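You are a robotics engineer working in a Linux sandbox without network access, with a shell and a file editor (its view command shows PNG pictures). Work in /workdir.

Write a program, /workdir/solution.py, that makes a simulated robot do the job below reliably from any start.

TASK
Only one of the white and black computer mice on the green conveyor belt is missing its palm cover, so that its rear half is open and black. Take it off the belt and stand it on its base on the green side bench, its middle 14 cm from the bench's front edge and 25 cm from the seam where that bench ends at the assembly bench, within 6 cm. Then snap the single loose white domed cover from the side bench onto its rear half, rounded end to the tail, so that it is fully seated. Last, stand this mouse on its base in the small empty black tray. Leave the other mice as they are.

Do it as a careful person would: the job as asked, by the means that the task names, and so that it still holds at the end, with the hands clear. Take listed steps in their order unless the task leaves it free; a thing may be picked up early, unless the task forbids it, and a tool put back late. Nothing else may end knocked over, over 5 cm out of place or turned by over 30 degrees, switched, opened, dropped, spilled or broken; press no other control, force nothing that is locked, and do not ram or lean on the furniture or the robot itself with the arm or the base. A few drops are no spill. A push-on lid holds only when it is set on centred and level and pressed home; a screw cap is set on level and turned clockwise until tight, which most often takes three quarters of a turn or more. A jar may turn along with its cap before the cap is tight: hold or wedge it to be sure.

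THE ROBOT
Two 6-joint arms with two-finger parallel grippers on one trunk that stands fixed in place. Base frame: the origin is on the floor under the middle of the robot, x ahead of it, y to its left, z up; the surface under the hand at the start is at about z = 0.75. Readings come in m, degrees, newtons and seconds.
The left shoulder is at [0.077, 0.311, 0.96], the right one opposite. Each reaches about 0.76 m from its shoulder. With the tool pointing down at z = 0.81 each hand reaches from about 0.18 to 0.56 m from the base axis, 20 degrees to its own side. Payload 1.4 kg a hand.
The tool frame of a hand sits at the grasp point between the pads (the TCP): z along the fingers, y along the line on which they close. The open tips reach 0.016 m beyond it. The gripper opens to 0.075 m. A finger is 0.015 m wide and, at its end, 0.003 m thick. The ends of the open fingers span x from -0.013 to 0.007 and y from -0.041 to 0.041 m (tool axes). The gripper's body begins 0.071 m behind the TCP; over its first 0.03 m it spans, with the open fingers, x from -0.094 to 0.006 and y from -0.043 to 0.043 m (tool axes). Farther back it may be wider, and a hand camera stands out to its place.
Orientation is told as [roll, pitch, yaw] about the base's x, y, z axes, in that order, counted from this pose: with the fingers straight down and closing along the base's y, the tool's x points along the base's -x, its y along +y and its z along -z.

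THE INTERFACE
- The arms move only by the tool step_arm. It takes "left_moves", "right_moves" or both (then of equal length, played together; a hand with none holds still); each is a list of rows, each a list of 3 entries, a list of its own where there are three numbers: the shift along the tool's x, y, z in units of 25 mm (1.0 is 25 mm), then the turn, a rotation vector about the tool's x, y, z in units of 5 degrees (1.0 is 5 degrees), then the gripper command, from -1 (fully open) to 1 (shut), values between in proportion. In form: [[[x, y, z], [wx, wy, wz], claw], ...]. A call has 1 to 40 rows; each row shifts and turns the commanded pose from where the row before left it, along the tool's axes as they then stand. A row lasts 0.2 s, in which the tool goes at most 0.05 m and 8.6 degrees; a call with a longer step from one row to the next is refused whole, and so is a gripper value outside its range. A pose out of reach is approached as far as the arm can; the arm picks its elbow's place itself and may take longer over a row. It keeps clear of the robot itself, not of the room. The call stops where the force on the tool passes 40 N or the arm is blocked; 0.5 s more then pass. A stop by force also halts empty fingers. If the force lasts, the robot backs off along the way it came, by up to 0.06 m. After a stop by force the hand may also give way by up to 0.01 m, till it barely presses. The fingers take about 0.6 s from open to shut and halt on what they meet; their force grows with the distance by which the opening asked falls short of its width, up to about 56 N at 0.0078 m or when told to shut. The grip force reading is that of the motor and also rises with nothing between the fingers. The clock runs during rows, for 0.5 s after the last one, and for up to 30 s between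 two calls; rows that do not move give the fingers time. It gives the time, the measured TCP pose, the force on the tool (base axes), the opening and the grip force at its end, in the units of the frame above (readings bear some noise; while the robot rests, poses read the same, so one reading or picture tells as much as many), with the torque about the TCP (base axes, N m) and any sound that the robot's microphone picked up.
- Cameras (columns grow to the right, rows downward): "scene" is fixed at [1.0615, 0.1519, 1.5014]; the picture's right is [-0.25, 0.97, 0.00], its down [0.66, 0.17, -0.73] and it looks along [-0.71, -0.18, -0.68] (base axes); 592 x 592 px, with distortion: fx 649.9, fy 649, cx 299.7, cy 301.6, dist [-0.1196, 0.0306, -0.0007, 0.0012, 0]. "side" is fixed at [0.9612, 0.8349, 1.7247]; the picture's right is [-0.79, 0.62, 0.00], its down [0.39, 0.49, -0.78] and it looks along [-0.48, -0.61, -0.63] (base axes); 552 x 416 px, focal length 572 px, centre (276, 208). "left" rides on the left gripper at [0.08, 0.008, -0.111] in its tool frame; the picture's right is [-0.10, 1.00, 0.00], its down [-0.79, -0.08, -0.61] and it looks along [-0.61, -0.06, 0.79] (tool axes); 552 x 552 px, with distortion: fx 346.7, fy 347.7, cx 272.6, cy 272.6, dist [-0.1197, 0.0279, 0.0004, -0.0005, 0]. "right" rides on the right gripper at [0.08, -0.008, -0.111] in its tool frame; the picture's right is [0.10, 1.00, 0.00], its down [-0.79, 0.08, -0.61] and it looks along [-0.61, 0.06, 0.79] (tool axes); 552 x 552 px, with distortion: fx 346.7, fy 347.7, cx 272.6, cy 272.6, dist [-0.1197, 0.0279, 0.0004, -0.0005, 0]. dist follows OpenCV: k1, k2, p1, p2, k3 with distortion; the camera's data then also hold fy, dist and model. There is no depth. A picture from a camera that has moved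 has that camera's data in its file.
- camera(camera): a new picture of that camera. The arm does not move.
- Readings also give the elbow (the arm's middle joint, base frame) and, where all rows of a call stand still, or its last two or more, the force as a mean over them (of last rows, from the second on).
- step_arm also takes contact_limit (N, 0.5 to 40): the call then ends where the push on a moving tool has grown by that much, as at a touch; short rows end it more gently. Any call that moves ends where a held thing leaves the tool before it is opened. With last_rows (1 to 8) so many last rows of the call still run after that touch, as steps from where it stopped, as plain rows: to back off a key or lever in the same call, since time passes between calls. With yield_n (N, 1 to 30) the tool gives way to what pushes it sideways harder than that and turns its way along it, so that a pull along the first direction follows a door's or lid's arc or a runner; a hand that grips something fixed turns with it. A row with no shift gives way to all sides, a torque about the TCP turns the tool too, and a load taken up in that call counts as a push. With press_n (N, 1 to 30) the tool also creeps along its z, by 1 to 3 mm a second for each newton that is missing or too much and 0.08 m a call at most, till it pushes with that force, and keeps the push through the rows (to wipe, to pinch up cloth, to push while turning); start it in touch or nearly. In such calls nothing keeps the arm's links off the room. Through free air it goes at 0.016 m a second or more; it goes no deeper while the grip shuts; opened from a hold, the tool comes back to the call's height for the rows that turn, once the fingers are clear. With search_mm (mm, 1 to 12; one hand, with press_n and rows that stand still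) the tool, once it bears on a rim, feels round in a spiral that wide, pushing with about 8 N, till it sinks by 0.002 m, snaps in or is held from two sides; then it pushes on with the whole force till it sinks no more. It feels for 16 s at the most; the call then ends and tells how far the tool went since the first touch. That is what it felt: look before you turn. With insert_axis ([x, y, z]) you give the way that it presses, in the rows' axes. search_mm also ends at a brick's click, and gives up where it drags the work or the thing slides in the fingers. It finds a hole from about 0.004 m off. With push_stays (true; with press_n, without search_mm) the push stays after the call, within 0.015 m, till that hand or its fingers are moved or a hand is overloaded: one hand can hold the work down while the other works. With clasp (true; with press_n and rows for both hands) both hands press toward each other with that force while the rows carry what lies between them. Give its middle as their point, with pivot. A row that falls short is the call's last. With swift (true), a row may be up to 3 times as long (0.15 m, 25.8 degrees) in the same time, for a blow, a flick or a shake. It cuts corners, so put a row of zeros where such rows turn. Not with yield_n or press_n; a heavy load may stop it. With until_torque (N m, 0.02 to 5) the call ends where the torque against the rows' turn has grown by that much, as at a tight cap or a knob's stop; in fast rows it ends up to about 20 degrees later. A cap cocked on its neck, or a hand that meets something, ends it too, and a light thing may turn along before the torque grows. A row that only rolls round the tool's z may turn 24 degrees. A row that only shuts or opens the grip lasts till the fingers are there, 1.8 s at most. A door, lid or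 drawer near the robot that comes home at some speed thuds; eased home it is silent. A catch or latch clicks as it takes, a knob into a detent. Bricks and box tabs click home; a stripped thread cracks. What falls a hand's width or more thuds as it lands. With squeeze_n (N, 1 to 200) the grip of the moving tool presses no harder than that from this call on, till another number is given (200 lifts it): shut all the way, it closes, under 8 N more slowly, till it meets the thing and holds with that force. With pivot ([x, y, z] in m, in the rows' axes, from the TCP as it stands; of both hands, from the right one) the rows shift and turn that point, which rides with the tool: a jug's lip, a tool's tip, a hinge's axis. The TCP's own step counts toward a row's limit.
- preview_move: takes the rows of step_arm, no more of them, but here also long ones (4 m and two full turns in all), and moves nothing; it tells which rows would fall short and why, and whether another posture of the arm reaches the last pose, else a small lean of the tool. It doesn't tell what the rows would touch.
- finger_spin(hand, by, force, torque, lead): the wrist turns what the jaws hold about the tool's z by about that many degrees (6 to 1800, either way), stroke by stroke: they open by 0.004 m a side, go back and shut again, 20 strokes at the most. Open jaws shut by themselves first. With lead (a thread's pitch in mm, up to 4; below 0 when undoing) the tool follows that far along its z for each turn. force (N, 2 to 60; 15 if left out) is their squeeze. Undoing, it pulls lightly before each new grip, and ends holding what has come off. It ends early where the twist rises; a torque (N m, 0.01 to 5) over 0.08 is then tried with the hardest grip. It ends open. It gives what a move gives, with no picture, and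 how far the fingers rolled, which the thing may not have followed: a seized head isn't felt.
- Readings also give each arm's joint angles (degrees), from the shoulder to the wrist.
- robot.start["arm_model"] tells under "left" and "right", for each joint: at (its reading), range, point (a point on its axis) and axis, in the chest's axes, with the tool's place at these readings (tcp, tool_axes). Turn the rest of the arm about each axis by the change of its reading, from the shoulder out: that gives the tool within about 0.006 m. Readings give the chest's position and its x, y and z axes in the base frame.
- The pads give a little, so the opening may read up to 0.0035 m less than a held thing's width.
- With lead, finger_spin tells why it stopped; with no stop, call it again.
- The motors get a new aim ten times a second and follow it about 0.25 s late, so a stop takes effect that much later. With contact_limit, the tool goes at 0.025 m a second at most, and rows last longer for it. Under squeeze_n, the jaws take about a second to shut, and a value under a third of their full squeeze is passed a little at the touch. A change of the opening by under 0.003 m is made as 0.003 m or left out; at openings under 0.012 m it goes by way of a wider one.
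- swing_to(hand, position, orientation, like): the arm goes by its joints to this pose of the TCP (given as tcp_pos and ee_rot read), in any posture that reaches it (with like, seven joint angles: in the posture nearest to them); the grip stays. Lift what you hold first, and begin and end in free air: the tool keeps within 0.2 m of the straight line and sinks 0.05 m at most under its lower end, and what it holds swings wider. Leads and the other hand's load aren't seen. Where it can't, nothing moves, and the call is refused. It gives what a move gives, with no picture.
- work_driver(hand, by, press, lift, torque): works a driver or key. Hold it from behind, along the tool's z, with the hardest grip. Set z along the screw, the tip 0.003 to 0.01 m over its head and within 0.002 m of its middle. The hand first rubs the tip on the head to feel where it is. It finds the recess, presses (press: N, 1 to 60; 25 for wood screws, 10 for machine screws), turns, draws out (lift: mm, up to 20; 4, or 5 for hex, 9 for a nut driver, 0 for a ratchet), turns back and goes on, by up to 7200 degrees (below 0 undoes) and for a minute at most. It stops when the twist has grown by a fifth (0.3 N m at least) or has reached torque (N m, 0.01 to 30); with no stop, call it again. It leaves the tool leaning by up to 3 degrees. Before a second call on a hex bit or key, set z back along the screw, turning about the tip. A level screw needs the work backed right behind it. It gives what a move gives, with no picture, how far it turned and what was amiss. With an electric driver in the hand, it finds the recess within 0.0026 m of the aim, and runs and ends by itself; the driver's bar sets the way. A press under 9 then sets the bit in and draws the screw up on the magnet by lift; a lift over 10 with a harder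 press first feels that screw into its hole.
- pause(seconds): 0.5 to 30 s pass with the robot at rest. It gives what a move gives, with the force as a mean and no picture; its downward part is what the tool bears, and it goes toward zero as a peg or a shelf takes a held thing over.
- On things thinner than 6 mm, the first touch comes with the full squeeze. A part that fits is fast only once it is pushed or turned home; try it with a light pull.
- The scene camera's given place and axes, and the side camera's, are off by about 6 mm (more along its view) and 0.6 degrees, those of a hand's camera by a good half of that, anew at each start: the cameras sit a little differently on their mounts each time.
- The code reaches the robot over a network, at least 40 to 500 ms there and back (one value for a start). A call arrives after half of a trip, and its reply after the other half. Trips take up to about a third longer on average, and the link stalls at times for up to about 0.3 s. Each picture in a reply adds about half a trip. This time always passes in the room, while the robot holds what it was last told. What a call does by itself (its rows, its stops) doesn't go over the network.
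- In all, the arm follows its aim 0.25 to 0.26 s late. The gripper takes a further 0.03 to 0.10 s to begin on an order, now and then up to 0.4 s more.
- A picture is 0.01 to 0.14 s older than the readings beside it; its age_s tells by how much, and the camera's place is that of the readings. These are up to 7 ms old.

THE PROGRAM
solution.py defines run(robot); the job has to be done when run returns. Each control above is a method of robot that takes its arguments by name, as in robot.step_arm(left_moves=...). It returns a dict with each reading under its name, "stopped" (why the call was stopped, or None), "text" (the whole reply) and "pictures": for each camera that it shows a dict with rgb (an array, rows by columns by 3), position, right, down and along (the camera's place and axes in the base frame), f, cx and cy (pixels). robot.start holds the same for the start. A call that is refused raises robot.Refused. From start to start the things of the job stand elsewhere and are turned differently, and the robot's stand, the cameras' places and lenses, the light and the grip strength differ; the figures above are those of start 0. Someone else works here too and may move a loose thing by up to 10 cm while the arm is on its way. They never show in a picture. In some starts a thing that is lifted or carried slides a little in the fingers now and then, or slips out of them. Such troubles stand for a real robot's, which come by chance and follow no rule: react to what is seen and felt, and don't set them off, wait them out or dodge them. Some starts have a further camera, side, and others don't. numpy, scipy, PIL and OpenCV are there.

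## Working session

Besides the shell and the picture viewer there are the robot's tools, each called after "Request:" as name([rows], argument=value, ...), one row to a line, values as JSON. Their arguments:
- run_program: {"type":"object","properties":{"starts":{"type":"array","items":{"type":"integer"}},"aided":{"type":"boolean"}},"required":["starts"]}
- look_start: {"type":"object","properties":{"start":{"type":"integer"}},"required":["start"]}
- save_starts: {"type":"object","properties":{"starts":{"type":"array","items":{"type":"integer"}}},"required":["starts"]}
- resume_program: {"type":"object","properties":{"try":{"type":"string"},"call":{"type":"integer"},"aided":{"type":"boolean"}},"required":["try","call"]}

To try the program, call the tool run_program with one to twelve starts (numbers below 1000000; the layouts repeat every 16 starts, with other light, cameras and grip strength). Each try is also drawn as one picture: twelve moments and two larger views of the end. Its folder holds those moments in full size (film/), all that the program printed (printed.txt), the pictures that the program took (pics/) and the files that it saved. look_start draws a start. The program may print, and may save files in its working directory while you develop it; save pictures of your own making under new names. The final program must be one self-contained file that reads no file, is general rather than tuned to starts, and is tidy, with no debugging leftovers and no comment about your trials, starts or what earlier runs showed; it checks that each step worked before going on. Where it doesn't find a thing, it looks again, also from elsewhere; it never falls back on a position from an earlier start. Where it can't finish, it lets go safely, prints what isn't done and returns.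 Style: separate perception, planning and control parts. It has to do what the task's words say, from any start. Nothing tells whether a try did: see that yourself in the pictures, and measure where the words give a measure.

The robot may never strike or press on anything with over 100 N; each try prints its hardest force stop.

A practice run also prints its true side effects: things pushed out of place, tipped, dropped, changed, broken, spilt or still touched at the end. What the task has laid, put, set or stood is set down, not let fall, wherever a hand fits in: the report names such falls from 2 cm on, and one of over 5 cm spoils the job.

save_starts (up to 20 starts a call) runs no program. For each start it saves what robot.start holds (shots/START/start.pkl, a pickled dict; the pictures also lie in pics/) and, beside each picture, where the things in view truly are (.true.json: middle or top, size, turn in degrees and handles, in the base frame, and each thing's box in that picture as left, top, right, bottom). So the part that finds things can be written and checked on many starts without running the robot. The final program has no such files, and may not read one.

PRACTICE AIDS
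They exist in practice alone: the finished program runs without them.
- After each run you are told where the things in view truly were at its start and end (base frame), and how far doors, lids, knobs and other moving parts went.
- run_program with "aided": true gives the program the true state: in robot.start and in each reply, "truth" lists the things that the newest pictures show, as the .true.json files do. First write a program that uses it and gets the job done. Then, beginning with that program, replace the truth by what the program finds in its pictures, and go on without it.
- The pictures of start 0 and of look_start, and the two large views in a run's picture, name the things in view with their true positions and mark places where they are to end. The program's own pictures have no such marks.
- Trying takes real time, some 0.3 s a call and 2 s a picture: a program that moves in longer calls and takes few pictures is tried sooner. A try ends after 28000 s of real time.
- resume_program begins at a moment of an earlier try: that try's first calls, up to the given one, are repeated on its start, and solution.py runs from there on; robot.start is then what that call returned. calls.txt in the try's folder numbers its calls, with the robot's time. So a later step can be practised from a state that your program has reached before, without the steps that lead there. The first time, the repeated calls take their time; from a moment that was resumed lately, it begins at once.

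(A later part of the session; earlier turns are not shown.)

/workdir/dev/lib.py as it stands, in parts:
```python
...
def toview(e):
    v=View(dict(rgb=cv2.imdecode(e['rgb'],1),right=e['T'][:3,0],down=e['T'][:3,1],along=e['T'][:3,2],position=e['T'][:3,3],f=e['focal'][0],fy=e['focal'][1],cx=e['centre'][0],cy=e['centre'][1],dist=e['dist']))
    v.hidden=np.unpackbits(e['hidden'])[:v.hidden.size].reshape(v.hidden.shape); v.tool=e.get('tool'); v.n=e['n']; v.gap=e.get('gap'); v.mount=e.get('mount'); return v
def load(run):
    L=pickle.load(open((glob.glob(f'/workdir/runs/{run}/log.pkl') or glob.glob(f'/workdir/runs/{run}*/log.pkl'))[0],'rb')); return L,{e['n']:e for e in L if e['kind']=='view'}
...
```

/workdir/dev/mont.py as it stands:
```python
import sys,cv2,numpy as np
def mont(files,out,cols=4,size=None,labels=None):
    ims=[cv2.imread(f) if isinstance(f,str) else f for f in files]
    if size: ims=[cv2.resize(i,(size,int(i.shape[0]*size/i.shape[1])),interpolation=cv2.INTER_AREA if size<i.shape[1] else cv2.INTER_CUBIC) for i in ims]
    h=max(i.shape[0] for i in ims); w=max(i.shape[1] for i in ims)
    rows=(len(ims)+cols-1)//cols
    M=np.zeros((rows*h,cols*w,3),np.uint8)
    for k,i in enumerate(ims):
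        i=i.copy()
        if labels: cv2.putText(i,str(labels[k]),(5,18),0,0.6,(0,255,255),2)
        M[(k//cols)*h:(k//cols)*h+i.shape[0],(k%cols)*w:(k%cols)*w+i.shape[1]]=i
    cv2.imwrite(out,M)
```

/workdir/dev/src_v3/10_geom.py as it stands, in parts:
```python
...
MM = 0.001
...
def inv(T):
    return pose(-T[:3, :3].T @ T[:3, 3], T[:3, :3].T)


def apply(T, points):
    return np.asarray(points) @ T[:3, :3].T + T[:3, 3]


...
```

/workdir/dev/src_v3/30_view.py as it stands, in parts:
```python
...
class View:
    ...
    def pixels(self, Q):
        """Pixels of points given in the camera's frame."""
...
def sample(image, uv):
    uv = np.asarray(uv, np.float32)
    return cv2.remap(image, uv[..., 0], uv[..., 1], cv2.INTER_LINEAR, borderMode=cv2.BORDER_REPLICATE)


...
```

View /workdir/dev/m1.png

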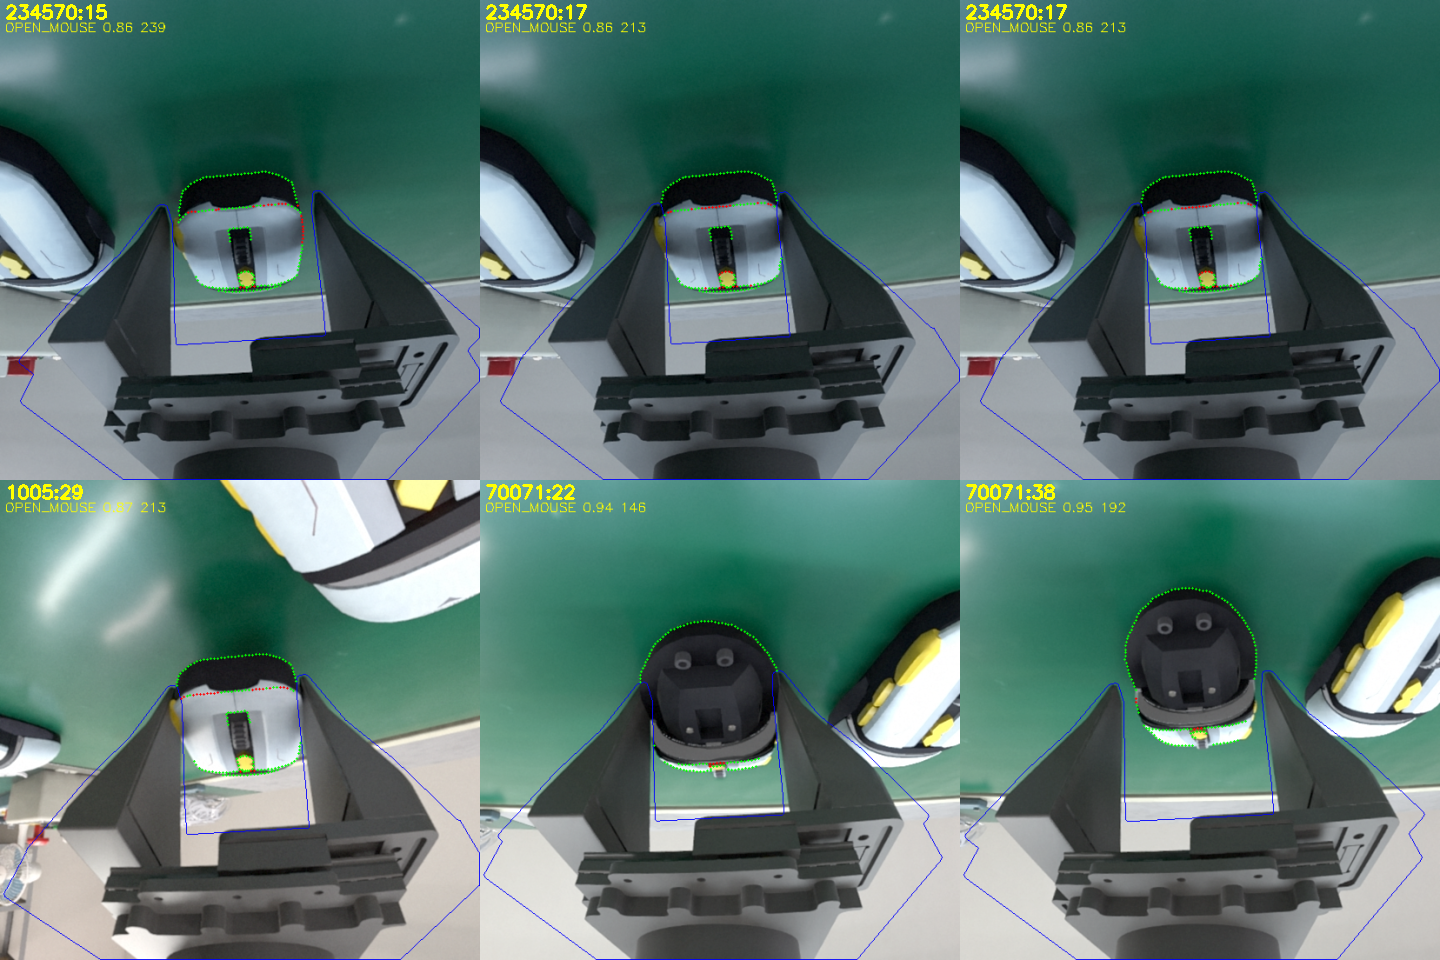

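```bash
cd /workdir/dev; export OMP_NUM_THREADS=1 OPENBLAS_NUM_THREADS=1; cat > t23.py <<'E'
from lib import *
C=[]
for run in sorted(glob.glob('/workdir/runs/02[0-2]*/log.pkl')):
    L,V=load(run.split('/')[-2])
    for e in L:
        if e['kind']=='fit' and 'MOUSE' in e['shape'] and e['support']>.85 and e['count']>130:
            eye=inv(e['T'])[:3,3]; d=np.linalg.norm(eye)
            for sg in (1,-1):
                C.append((sg*eye[0]/d/d,sg,run.split('/')[-2],e['n'],e['T'],V[e['n']] if sg*eye[0]/d/d>1.6 else None))
C.sort(key=lambda c:-c[0]); ims=[]; seen=set(); cnt={1:0,-1:0}
for sc,sg,run,n,T,ve in C:
    if (run,sg) in seen or ve is None or cnt[sg]>=(3 if sg>0 else 1): continue
    seen.add((run,sg)); cnt[sg]+=1; v=toview(ve)
    ys,zs=np.arange(-70,30,.125),np.arange(42,-3,-.125)
    P=np.stack(np.broadcast_arrays(sg*31.,ys[None,:],zs[:,None]),-1)*MM
    im=(255*(sample(v.rgb,v.pixels(apply(T,P)))[...,::-1]/255)**.6).astype(np.uint8).copy()
    for y in range(-60,30,10): cv2.line(im,((y+70)*8,0),((y+70)*8,360),(0,0,255),1); cv2.putText(im,str(y),((y+70)*8,355),0,.45,(0,255,255),1)
    for z in range(0,41,10): cv2.line(im,(0,(42-z)*8),(800,(42-z)*8),(0,0,255),1)
    print(run,n,sg,inv(T)[:3,3]/MM); ims.append(im)
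cv2.imwrite('m1.png',np.vstack([np.hstack(ims[:2]),np.hstack(ims[2:4])]))
E
python t23.py
```

```text
022_start5045 9 -1 [-183.02  -67.32  181.65]
021_start11 45 1 [201.39  -4.74 237.24]
022_start345675 52 1 [192.67  16.93 235.19]
021_start17 41 1 [185.76 -12.73 238.75]
```

View /workdir/dev/m1.png

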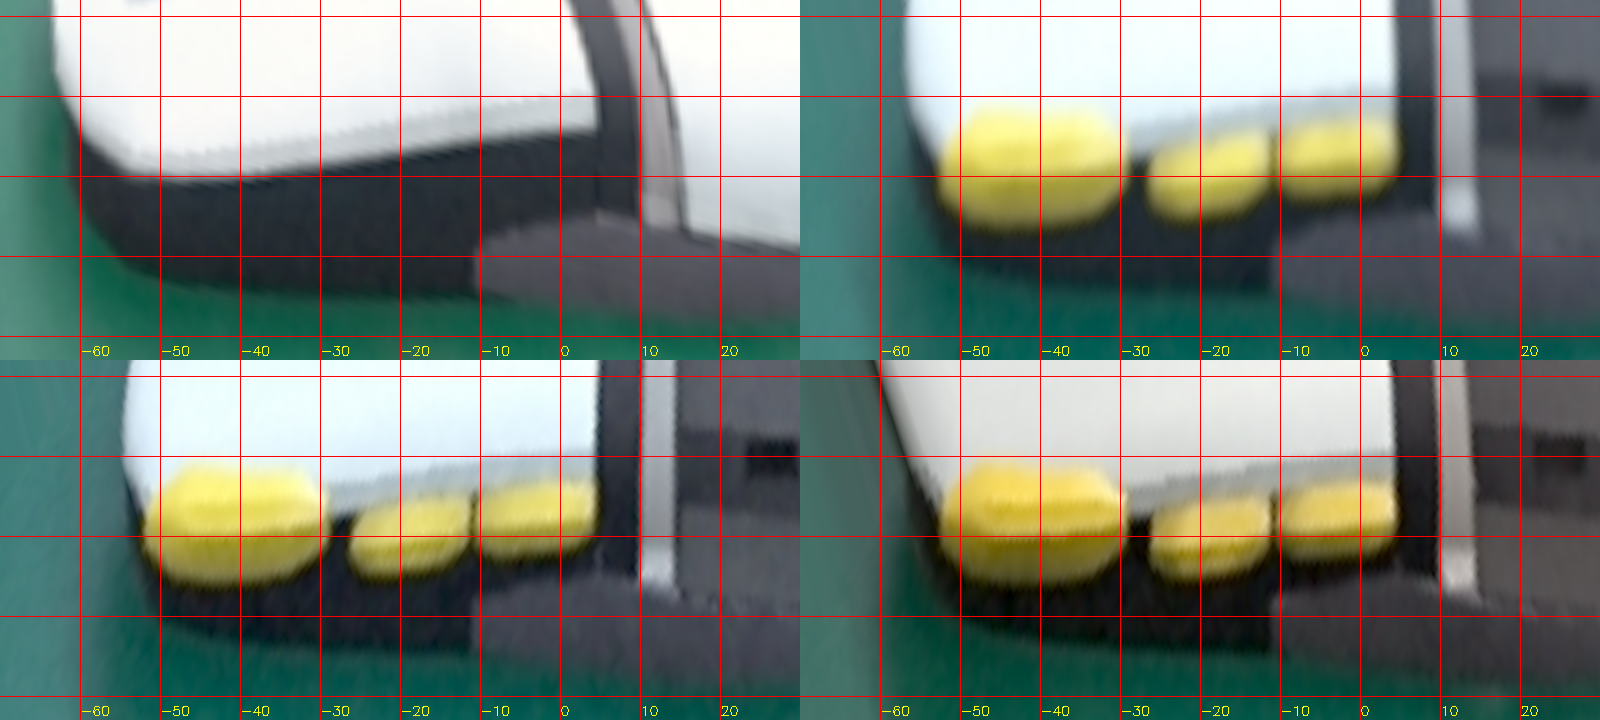

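```bash
cd /workdir/dev; ls; wc -l src/*; cat build.sh; cat tail.py | head -80
```

```text
base0.py
build.sh
calls.py
cam0.py
ed.py
exp1.py
exp2.py
exp3.py
f3.pkl
fit2.py
fit3.py
fitfinger.py
fitmodel.py
hull.py
kin.py
kin0.py
lib.py
m1.png
m2.png
model1.pkl
model2.pkl
model3.pkl
model4.pkl
mont.py
p3.pkl
q3.pkl
r17_0.pkl
r17_1.pkl
sfm.py
sfm2.py
sfm3.py
show.py
sm.sh
src
src_v1
src_v2
src_v3
sv0.pkl
sv1.pkl
t.py
t10.py
t11.py
t12.py
t13.py
t14.py
t15.py
t16.py
t17.py
t18.py
t19.py
t2.py
t20.py
t21.py
t22.py
t23.py
t3.py
t4.py
t5.py
t6.py
t7.py
t8.py
t9.py
tail.py
zoom.py
   86 src/10_geom.py
  117 src/20_shapes.py
  136 src/30_view.py
  156 src/31_fit.py
   45 src/32_locate.py
   53 src/33_bench.py
   67 src/40_kin.py
  207 src/41_plan.py
  163 src/60_arm.py
  391 src/70_job.py
 1421 total
#!/bin/bash
# usage: build.sh [extra files...]
cd /workdir/dev; cat src/[0-8]*.py "$@" > ../solution.py; python -m py_compile ../solution.py && wc -l ../solution.py


# ---------------- development only ----------------
import pickle, os, time, traceback
np.set_printoptions(precision=1, suppress=True, linewidth=200)
LOG = []
SPY = None
class Spy:
    def __init__(self, robot):
        self._r = robot; self.start = robot.start; self.Refused = robot.Refused; self.n = 0; self.truth = {}; self.t = 0
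    def __getattr__(self, name):
        f = getattr(self._r, name)
        def g(**kw):
            r = f(**kw); self.n += 1; self.t = r.get('t', self.t)
            for t in r.get('truth') or []: self.truth[t['name']] = t
            e = {k: v for k, v in r.items() if k not in ('pictures', 'truth')}
            extra = [l[:220] for l in r.get('text', '').split('\n') if l and not l.startswith(('left_', 'right_', 'chest', 't:', 'left joints', 'right joints', 'stops so far'))]
            if extra and name != 'camera': print('   !', self.n, name, extra)
            LOG.append(dict(kind='call', n=self.n, name=name, kw=kw, reply=e, truth=r.get('truth')))
            return r
        return g
def _logview(v, side):
    v.n = SPY.n
    LOG.append(dict(kind='view', n=v.n, side=side, rgb=cv2.imencode('.png', v.rgb.astype(np.uint8))[1], T=v.T, focal=v.focal, centre=v.centre, dist=v.dist, hidden=np.packbits(v.hidden)))
_look = Arm.look
def look(self):
    v = _look(self); _logview(v, self.side); LOG[-1].update(gap=self.gap, mount=self.mount, tool=self.T)
    return v
Arm.look = look
_fit = fit_shape
def fit_shape(view, shape, T0, *a, **k):
    f = _fit(view, shape, T0, *a, **k)
    name = [n for n, s in globals().items() if s is shape and n.isupper()]
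    if name:
        if not hasattr(view, 'n'): _logview(view, 'fixed')
        LOG.append(dict(kind='fit', n=view.n, shape=name[0], T0=T0, T=f.T, support=f.support, count=f.count))
    return f
def six(T): return np.r_[T[:3, 3] / MM, rotvec(T)].round(1)
def where(T): return '(%d %d %d h%d l%d)' % (*(T[:3, 3] / MM), wrap(yaw_of(T) + 90), lean_of(T))
_track = track
def track(view, kind, guess, *a, **k):
    i0 = len(LOG); T = _track(view, kind, guess, *a, **k); fs = [e for e in LOG[i0:] if e['kind'] == 'fit']
    LOG.append(dict(kind='track', n=view.n, what=kind, guess=guess, T=T, hidden=np.packbits(view.hidden)))
    print('      .', view.n, kind, ['%.2f/%d' % (e['support'], e['count']) for e in fs], None if T is None else six(inv(guess) @ T))
    return T
_find_all = find_all
def find_all(view, kind, guess, radius, *a, **k):
    t0 = time.process_time(); F = _find_all(view, kind, guess, radius, *a, **k)
    LOG.append(dict(kind='find', n=SPY.n, what=kind, guess=guess, radius=radius, found=F, hidden=np.packbits(view.hidden)))
    print('    ?', SPY.n, kind, radius, [where(T) for T in F], '%.1fs' % (time.process_time() - t0))
    return F
_plan = plan_carry
def plan_carry(thing, *a, **k):
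    p = _plan(thing, *a, **k)
    if p:
        G = SEAT @ p.grasp if thing.kind == 'cover' else p.grasp
        print('  plan', SPY.n, thing.kind, where(thing.T), p.side, 'y%d h%d t%d' % (apply(G, [0, 0, .016])[1] / MM, heading_of(G), np.degrees(np.arccos(min(1, -G[2, 2]))).round()), '->', where(p.end), 'z%d' % (p.height / MM), 'RELAY' * int(p.relay), 'room %d' % joint_room(p.side, thing.T @ p.grasp))
    else: print('  plan', SPY.n, thing.kind, where(thing.T), None)
    return p
def _wrap(name):
    f = getattr(Job, name)
    def g(self, *a, **k):
        print('#', SPY.n, 't=%d' % SPY.t, name)
        try: return f(self, *a, **k)
        except Trouble as e:
            if name != 'recover': print('   TROUBLE', SPY.n, e, [x.name for x in traceback.extract_tb(e.__traceback__)[1:]])
            raise
    setattr(Job, name, g)
for _n in ('rehearse', 'survey', 'stand_on_bench', 'bring_cover', 'lay_cover', 'seat_cover', 'press', 'stand_in_tray', 'recover'): _wrap(_n)
_ce = Job.cover_error
def cover_error(self, view):
    e = _ce(self, view); print('error', SPY.n, six(e), centred(e)); return e
Job.cover_error = cover_error
_si = stands_in
def stands_in(a, b):
    r = _si(a, b); print('in tray', six(inv(a) @ b), r); return r
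_lower = Arm.lower
def lower(self, expected):
    z = self.T[2, 3]; n = SPY.n
    try: _lower(self, expected)
```

```bash
cd /workdir/dev; cat src/70_job*
```

```text
# ======================================================================================
# The job
# ======================================================================================

GOAL_ON_BENCH = pose((0.14, 0.25, 0))       # from the front edge, and from the seam
BENCH_DEPTH = 0.31                          # from the front edge to the belt
SQUEEZE = {"open mouse": 22, "mouse": 22, "cover": 12}
PRESSES = ((39, 28), (41, 31), (37, 31))    # where along the mouse (mm), and how hard (N)
WORK_AREA, WORK_RADIUS = flat_pose(0.45, 0.0, TABLE_HEIGHT, 0), 0.52
LOOKOUTS = (("right", 0.36, -0.12), ("left", 0.6, 0.2), ("left", 0.36, 0.1), ("right", 0.34, -0.35),
            ("right", 0.6, -0.02), ("left", 0.62, 0.38))
MOST_STEPS, MOST_TROUBLES = 24, 10


def centred(error, slack=1):
    """Whether a cover at this pose relative to its seat lies in its guides."""
    return max(*abs(error[:3, 3]) / MM / [1.4, 1.4, 2.8], np.linalg.norm(rotvec(error)) / 2.2) < slack


def stands_in(tray, mouse):
    """Whether a mouse stands upright on the tray's floor."""
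    local = inv(tray) @ mouse
    inside = (abs(apply(local, footprint("mouse"))[:, :2]) < np.array(BLOCKS["tray"][:2]) * MM - 2 * MM).all()
    return bool(inside and lean_of(local) < 6 and local[2, 3] < TRAY_FLOOR + 8 * MM)


class Job:
    """What is known of the room, and the steps of the work."""

    def __init__(self, robot):
        self.robot = robot
        self.arms = {side: Arm(robot, side) for side in SIDES}
        self.working = None
        self.bench = None
        self.mouse, self.cover, self.tray = Thing("open mouse"), Thing("cover"), Thing("tray")
        self.other_mice = []
        self.on_bench = self.in_tray = False
        self.presses = 0

    @property
    def covered(self):
        """Whether the cover lies on the mouse, snapped or not."""
        return self.mouse.kind == "mouse"

    @property
    def snapped(self):
        return self.covered and any(arm.heard_snap for arm in self.arms.values())

    def forget_snap(self):
        for arm in self.arms.values():
            arm.heard_snap = False

    # ---------------------------------------------------------------- looking

    def use(self, side):
        """Takes all other arms out of the way, and returns this one."""
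        for arm in self.arms.values():
            if arm.side != side:
                arm.park()
        self.working = side
        return self.arms.get(side)

    def overviews(self):
        """Pictures of the work area: of the fixed cameras, and then of the hands from several places."""
        self.use(None)
        for name in ("scene", "side"):
            if name in self.robot.start["pictures"]:
                yield View(self.robot.camera(camera=name)["pictures"][name])
        for side, x, y in LOOKOUTS:
            yield self.use(side).look_at(flat_pose(x, y, 0, 0), 0, 0.42)

    def loose_things(self):
        return [self.mouse, self.tray] + [self.cover] * (not self.covered)

    def obstacles(self, thing):
        return [other for other in self.loose_things() + self.other_mice if other is not thing]

    def find(self, view, kind, guess, radius, spread=180):
        """The pose of the job's own thing of this kind, leaving aside what belongs to the other mice; or None."""
        for T in find_all(view, kind, guess, radius, spread):
            across, along, _ = apply(inv(self.bench), T[:3, 3])
            if kind == "mouse" and across > BENCH_DEPTH + 0.04 and along > -0.02:
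                continue
            if (kind == "cover" and along < -0.12) or (kind in ("cover", "tray") and across > BENCH_DEPTH + 0.02):
                continue
            if across > 0 and clearance(T[None, :3, 3], 0, self.other_mice) > 5 * MM:
                return T
        return None

    def survey(self):
        """Finds the bench and the loose things, with as many pictures as it takes."""
        views = [View(picture) for picture in self.robot.start["pictures"].values()]
        kinds = ["mouse", "open mouse"] if self.snapped else ["open mouse"] + ["mouse"] * self.on_bench
        seen = []
        for view in self.overviews():
            views.append(view)
            if self.bench is None:
                self.bench = find_bench(views)
                if self.bench is None:
                    continue
            if not seen:
                mice = [T for T in find_all(view, "mouse", WORK_AREA, WORK_RADIUS)
                        if apply(inv(self.bench), T[:3, 3])[0] > BENCH_DEPTH + 0.04]
                self.other_mice = [Thing("mouse", T) for T in mice] or self.other_mice
            for thing in (self.mouse, self.tray, self.cover):
                if thing in seen or thing not in self.loose_things():
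                    continue
                for kind in kinds if thing is self.mouse else [thing.kind]:
                    T = self.find(view, kind, WORK_AREA, WORK_RADIUS)
                    if T is not None:
                        thing.kind, thing.T = kind, T
                        seen.append(thing)
                        break
            missing = [thing for thing in self.loose_things() if thing not in seen]
            if not missing:
                self.working = None
                if not self.covered:
                    self.on_bench = self.on_bench and self.mouse_at_goal(0.045)
                    self.forget_snap()
                return
        raise Trouble("the %s is not in sight" % ("bench's seam" if self.bench is None else missing[0].kind))

    def inspect(self, arm, thing, heading):
        """Looks at a thing and its neighbours from a little way off."""
        view = arm.look_at(thing.T, heading)
        T = self.find(view, thing.kind, level(thing.T), 0.045, 15)
        T = self.find(view, thing.kind, level(thing.T), 0.14) if T is None else T
        if T is None:
            raise Trouble("the %s is not where it was" % thing.kind)
        thing.T = T
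        for other in self.obstacles(thing):
            if gap_between(other.T, thing.T)[0] < 0.2:
                where = other.kind, level(other.T), 0.045, 15
                other.T = (find_all(view, *where) or find_all(arm.look_at(other.T, heading), *where) or [other.T])[0]

    def rehearse(self, arm, base, tool):
        """Sees a thing with the empty hand held much as it will be with its load, which will then hide some of it."""
        expected = base.T
        self.inspect(arm, base, heading_of(base.T @ tool))
        if gap_between(expected, base.T)[0] > 0.045 or gap_between(expected, base.T)[1] > 15:
            raise Trouble("the %s has moved" % base.kind)
        arm.travel(pose(HOVER * UP) @ base.T @ tool)
        self.sight(arm.look(), base)

    def sight(self, view, thing, held=False):
        """Updates the pose of a thing that should be close to where it was."""
        T = track(view, thing.kind, thing.T, held)
        if T is None:
            T = (find_all(view, thing.kind, thing.T, 0.04, 15) + [None])[0]
        if T is None:
            raise Trouble("the %s is not where it was" % thing.kind)
        thing.T = T

    def check_hold(self, arm):
        """Sees how the load lies in the fingers now; returns the picture, with the load masked."""
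        view, thing = arm.look(), arm.load
        thing.T = arm.T @ arm.held
        if not arm.holds():
            raise Trouble("the %s is not in the fingers" % thing.kind)
        self.sight(view, thing, held=True)
        arm.held = inv(arm.T) @ thing.T
        mask_out(view, thing.kind, thing.T)
        return view

    def cover_error(self, view):
        """Sees the cover and the mouse under it in one picture; returns the cover's pose relative to its seat."""
        body = Thing("open mouse", self.mouse.T)
        self.sight(view, self.cover)
        mask_out(view, "cover", self.cover.T)
        self.sight(view, body)
        self.mouse.T = body.T
        return inv(self.mouse.T @ SEAT) @ self.cover.T

    def mouse_at_goal(self, within):
        miss = np.linalg.norm((self.mouse.T - self.bench @ GOAL_ON_BENCH)[:2, 3])
        return bool(miss < within and lean_of(self.mouse.T) < 15)

    # ---------------------------------------------------------------- handling

    def descend(self, arm, thing, tool, heights):
        """Brings the tool down to a pose on a thing, and looks at each height before it goes on."""
        def aim(height):
            return thing.T @ pose((0, 0, height)) @ tool

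        arm.travel(aim(heights[0]))
        for height in heights:
            for _ in range(3):
                if joint_room(arm.side, aim(height)) < -2:
                    raise Trouble("the %s is out of reach" % thing.kind)
                arm.move(aim(height), 0.05, 1.2 * MM + 0.05 * height)
                self.sight(arm.look(), thing)
                miss = gap_between(arm.T, aim(height))[0]
                if miss < 2.5 * MM + 0.07 * height:
                    break
            if miss > 6 * MM + 0.15 * height:
                raise Trouble("the hand does not get to the %s" % thing.kind)

    def pick(self, arm, thing, grasp, heights, lift):
        """Grips a thing and lifts it; returns the pose in which it rested."""
        self.descend(arm, thing, grasp, heights)
        arm.shut(SQUEEZE[thing.kind])
        if not arm.holds():
            raise Trouble("the fingers missed the %s" % thing.kind)
        self.sight(arm.look(), thing)
        rest = thing.T
        arm.load, arm.held = thing, inv(arm.T) @ rest
        arm.way_back = shifted(arm.T, lift * UP), lift
        arm.move(arm.way_back[0], 0.05)
        self.check_hold(arm)
        return rest

    def fetch(self, thing, base, ends, costs):
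        """Takes a thing and carries it over the best of the ends, which are given in the frame of the base.

        Returns the arm that holds it; or None, if it had to set the thing down on the way.
        """
        def plan(sides):
            return plan_carry(thing, base.T, ends, costs, self.bench, self.obstacles(thing), sides)

        rough = plan(SIDES)
        heading = heading_of(thing.T @ rough.grasp) if rough else 0
        first = rough.side if rough else "left" if thing.T[1, 3] > 0 else "right"
        for side in sorted(SIDES, key=lambda side: side != first):
            arm = self.use(side)
            self.inspect(arm, thing, heading)
            carry = plan([side])
            if carry and not carry.relay and base in self.loose_things():
                self.rehearse(arm, base, inv(base.T) @ carry.end @ carry.grasp)
                carry = plan([side])
            if carry:
                break
        else:
            raise Trouble("no hand can take the %s" % thing.kind)
        rest = self.pick(arm, thing, carry.grasp, (HOVER, 15 * MM, 0), carry.height)
        table = TABLE_HEIGHT if carry.relay else base.T[2, 3]
        arm.move(carried_over(rest, carry.end, table + carry.height) @ inv(arm.held), 0.1)
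        if carry.relay:
            self.set_down(arm, carry.height)
            return None
        return arm

    def let_go(self, arm):
        """Opens the fingers and lifts them clear; returns the picture from there."""
        arm.load.T = arm.T @ arm.held
        arm.open()
        arm.move(shifted(arm.T, HOVER * UP), 0.06)
        return arm.look()

    def set_down(self, arm, height):
        """Lowers the load from about this height until it stands, lets go, and sees where it is."""
        thing = arm.load
        self.check_hold(arm)
        arm.lower(height)
        self.sight(self.let_go(arm), thing)

    def recover(self):
        """Takes a load back to where it came from, and leaves both hands empty, open and clear of the things."""
        for arm in self.arms.values():
            if arm.load is not None and arm.holds():
                lifted, lift = arm.way_back
                with suppress(Trouble):
                    arm.rise(lifted[2, 3])
                    arm.move(lifted, 0.1)
                with suppress(Trouble):
                    arm.lower(lift)
            with suppress(Trouble):
                if arm.claw > 0:
                    arm.open()
                arm.rise(FREE_HEIGHT)

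    # ---------------------------------------------------------------- the steps

    def stand_on_bench(self):
        goal = Thing("goal", self.bench @ GOAL_ON_BENCH)
        arm = self.fetch(self.mouse, goal, *bench_ends(goal.T, self.cover.T, self.tray.T))
        if arm:
            self.set_down(arm, (arm.T @ arm.held)[2, 3] - TABLE_HEIGHT)
            self.on_bench = self.mouse_at_goal(0.025)

    def bring_cover(self):
        arm = self.fetch(self.cover, self.mouse, np.array([SEAT]), np.zeros(1))
        if arm:
            self.sight(self.check_hold(arm), self.mouse)
            self.lay_cover(arm, (38, 24, 12, 6, 3))

    def lay_cover(self, arm, heights):
        """Guides the held cover down to its seat by these heights (mm), watching both, and lets go of it."""
        def over_seat(height):
            return self.mouse.T @ pose((0, 0.5 * MM, height)) @ SEAT @ inv(arm.held)

        for height in np.array(heights) * MM:
            for _ in range(3 if height > 5 * MM else 5):
                if joint_room(arm.side, over_seat(height)) < -1:
                    raise Trouble("the cover's seat is out of reach")
                arm.move(over_seat(height), 0.04, 0.8 * MM + 0.04 * height)
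                self.sight(self.check_hold(arm), self.mouse)
                miss = np.linalg.norm((inv(self.mouse.T) @ self.cover.T - SEAT)[:2, 3] - [0, 0.5 * MM])
                if miss < 0.7 * MM + 0.12 * height:
                    break
        arm.push(over_seat(0), arm.held[:3, 3], -2.5 * self.mouse.T[:3, 2])
        self.mouse.kind = "mouse"
        self.let_go(arm)

    def seat_cover(self):
        """Presses the cover home if it lies centred on the mouse, and else lays it anew."""
        hand = hand_for_seat(self.mouse.T, self.working)
        if hand is None:
            raise Trouble("no hand can reach the cover's seat")
        side, grasp = hand
        if side != self.working:
            self.inspect(self.use(side), self.mouse, heading_of(self.mouse.T @ SEAT @ grasp))
            self.cover.T = self.mouse.T @ SEAT
        arm = self.arms[side]
        arm.travel(pose(HOVER * UP) @ self.cover.T @ grasp)
        if centred(self.cover_error(arm.look())) and self.presses < len(PRESSES):
            self.presses += 1
            self.press(arm, heading_of(SEAT @ grasp), *PRESSES[self.presses - 1])
            arm.travel(pose(HOVER * UP) @ self.cover.T @ grasp)
            if not centred(self.cover_error(arm.look()), 2):
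                self.forget_snap()
        else:
            self.presses = 0
            self.pick(arm, self.cover, grasp, (15 * MM, 0), 8 * MM)
            self.mouse.kind = "open mouse"
            self.sight(self.check_hold(arm), self.mouse)
            self.lay_cover(arm, (8, 3))

    def press(self, arm, heading, y, force):
        """Pushes on the cover's dome with the shut fingertips."""
        tool = tips_at(y, np.interp(y, [33, 47], [40.2, 33.9]), heading)
        arm.shut(30)
        self.descend(arm, self.mouse, tool, (15 * MM, 4 * MM))
        arm.push(self.mouse.T @ tool, (0, 0, 16 * MM), -force * self.mouse.T[:3, 2])
        arm.ease_off(12 * MM)
        arm.move(shifted(arm.T, 10 * MM * UP), 0.05)
        arm.open()
        self.cover.T = self.mouse.T @ SEAT

    def stand_in_tray(self):
        ends, costs = tray_ends()
        arm = self.fetch(self.mouse, self.tray, ends, costs)
        if not arm:
            return
        height = CARRY_HEIGHTS[1] - TRAY_FLOOR
        self.sight(self.check_hold(arm), self.tray)
        k = best_end(arm.side, arm.T, arm.held, self.tray.T @ ends, costs)
        if k is None:
            raise Trouble("the tray is out of reach")
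        for _ in range(4):
            arm.move(pose(height * UP) @ self.tray.T @ ends[k] @ inv(arm.held), 0.06, 2 * MM)
            self.sight(self.check_hold(arm), self.tray)
            if np.linalg.norm((inv(self.tray.T) @ self.mouse.T)[:2, 3]) < 4 * MM:
                break
        self.set_down(arm, height)
        self.check_tray(arm)

    def check_tray(self, arm):
        view = arm.look_at(self.tray.T, heading_of(arm.T))
        self.sight(view, self.mouse)
        mask_out(view, "mouse", self.mouse.T)
        self.sight(view, self.tray)
        self.in_tray = stands_in(self.tray.T, self.mouse.T)

    def steps_left(self):
        steps = ((self.on_bench, self.stand_on_bench, "standing the mouse on the side bench"),
                 (self.covered, self.bring_cover, "laying the cover on the mouse"),
                 (self.snapped, self.seat_cover, "snapping the cover home"),
                 (self.in_tray, self.stand_in_tray, "standing the mouse in the tray"))
        return [(step, words) for done, step, words in steps if not done]


def run(robot):
    job, surveyed, troubles = Job(robot), False, 0
    for _ in range(MOST_STEPS):
        if not job.steps_left() or troubles == MOST_TROUBLES:
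            break
        try:
            if not surveyed:
                job.survey()
                surveyed = True
            job.steps_left()[0][0]()
        except (Trouble, ValueError) as trouble:
            print("Looking again, because", trouble)
            surveyed, troubles = False, troubles + 1
            job.recover()
    with suppress(Trouble):
        job.use(None)
    left = [words for _, words in job.steps_left()]
    print("Not done: " + "; ".join(left) if left else "Done.")
```

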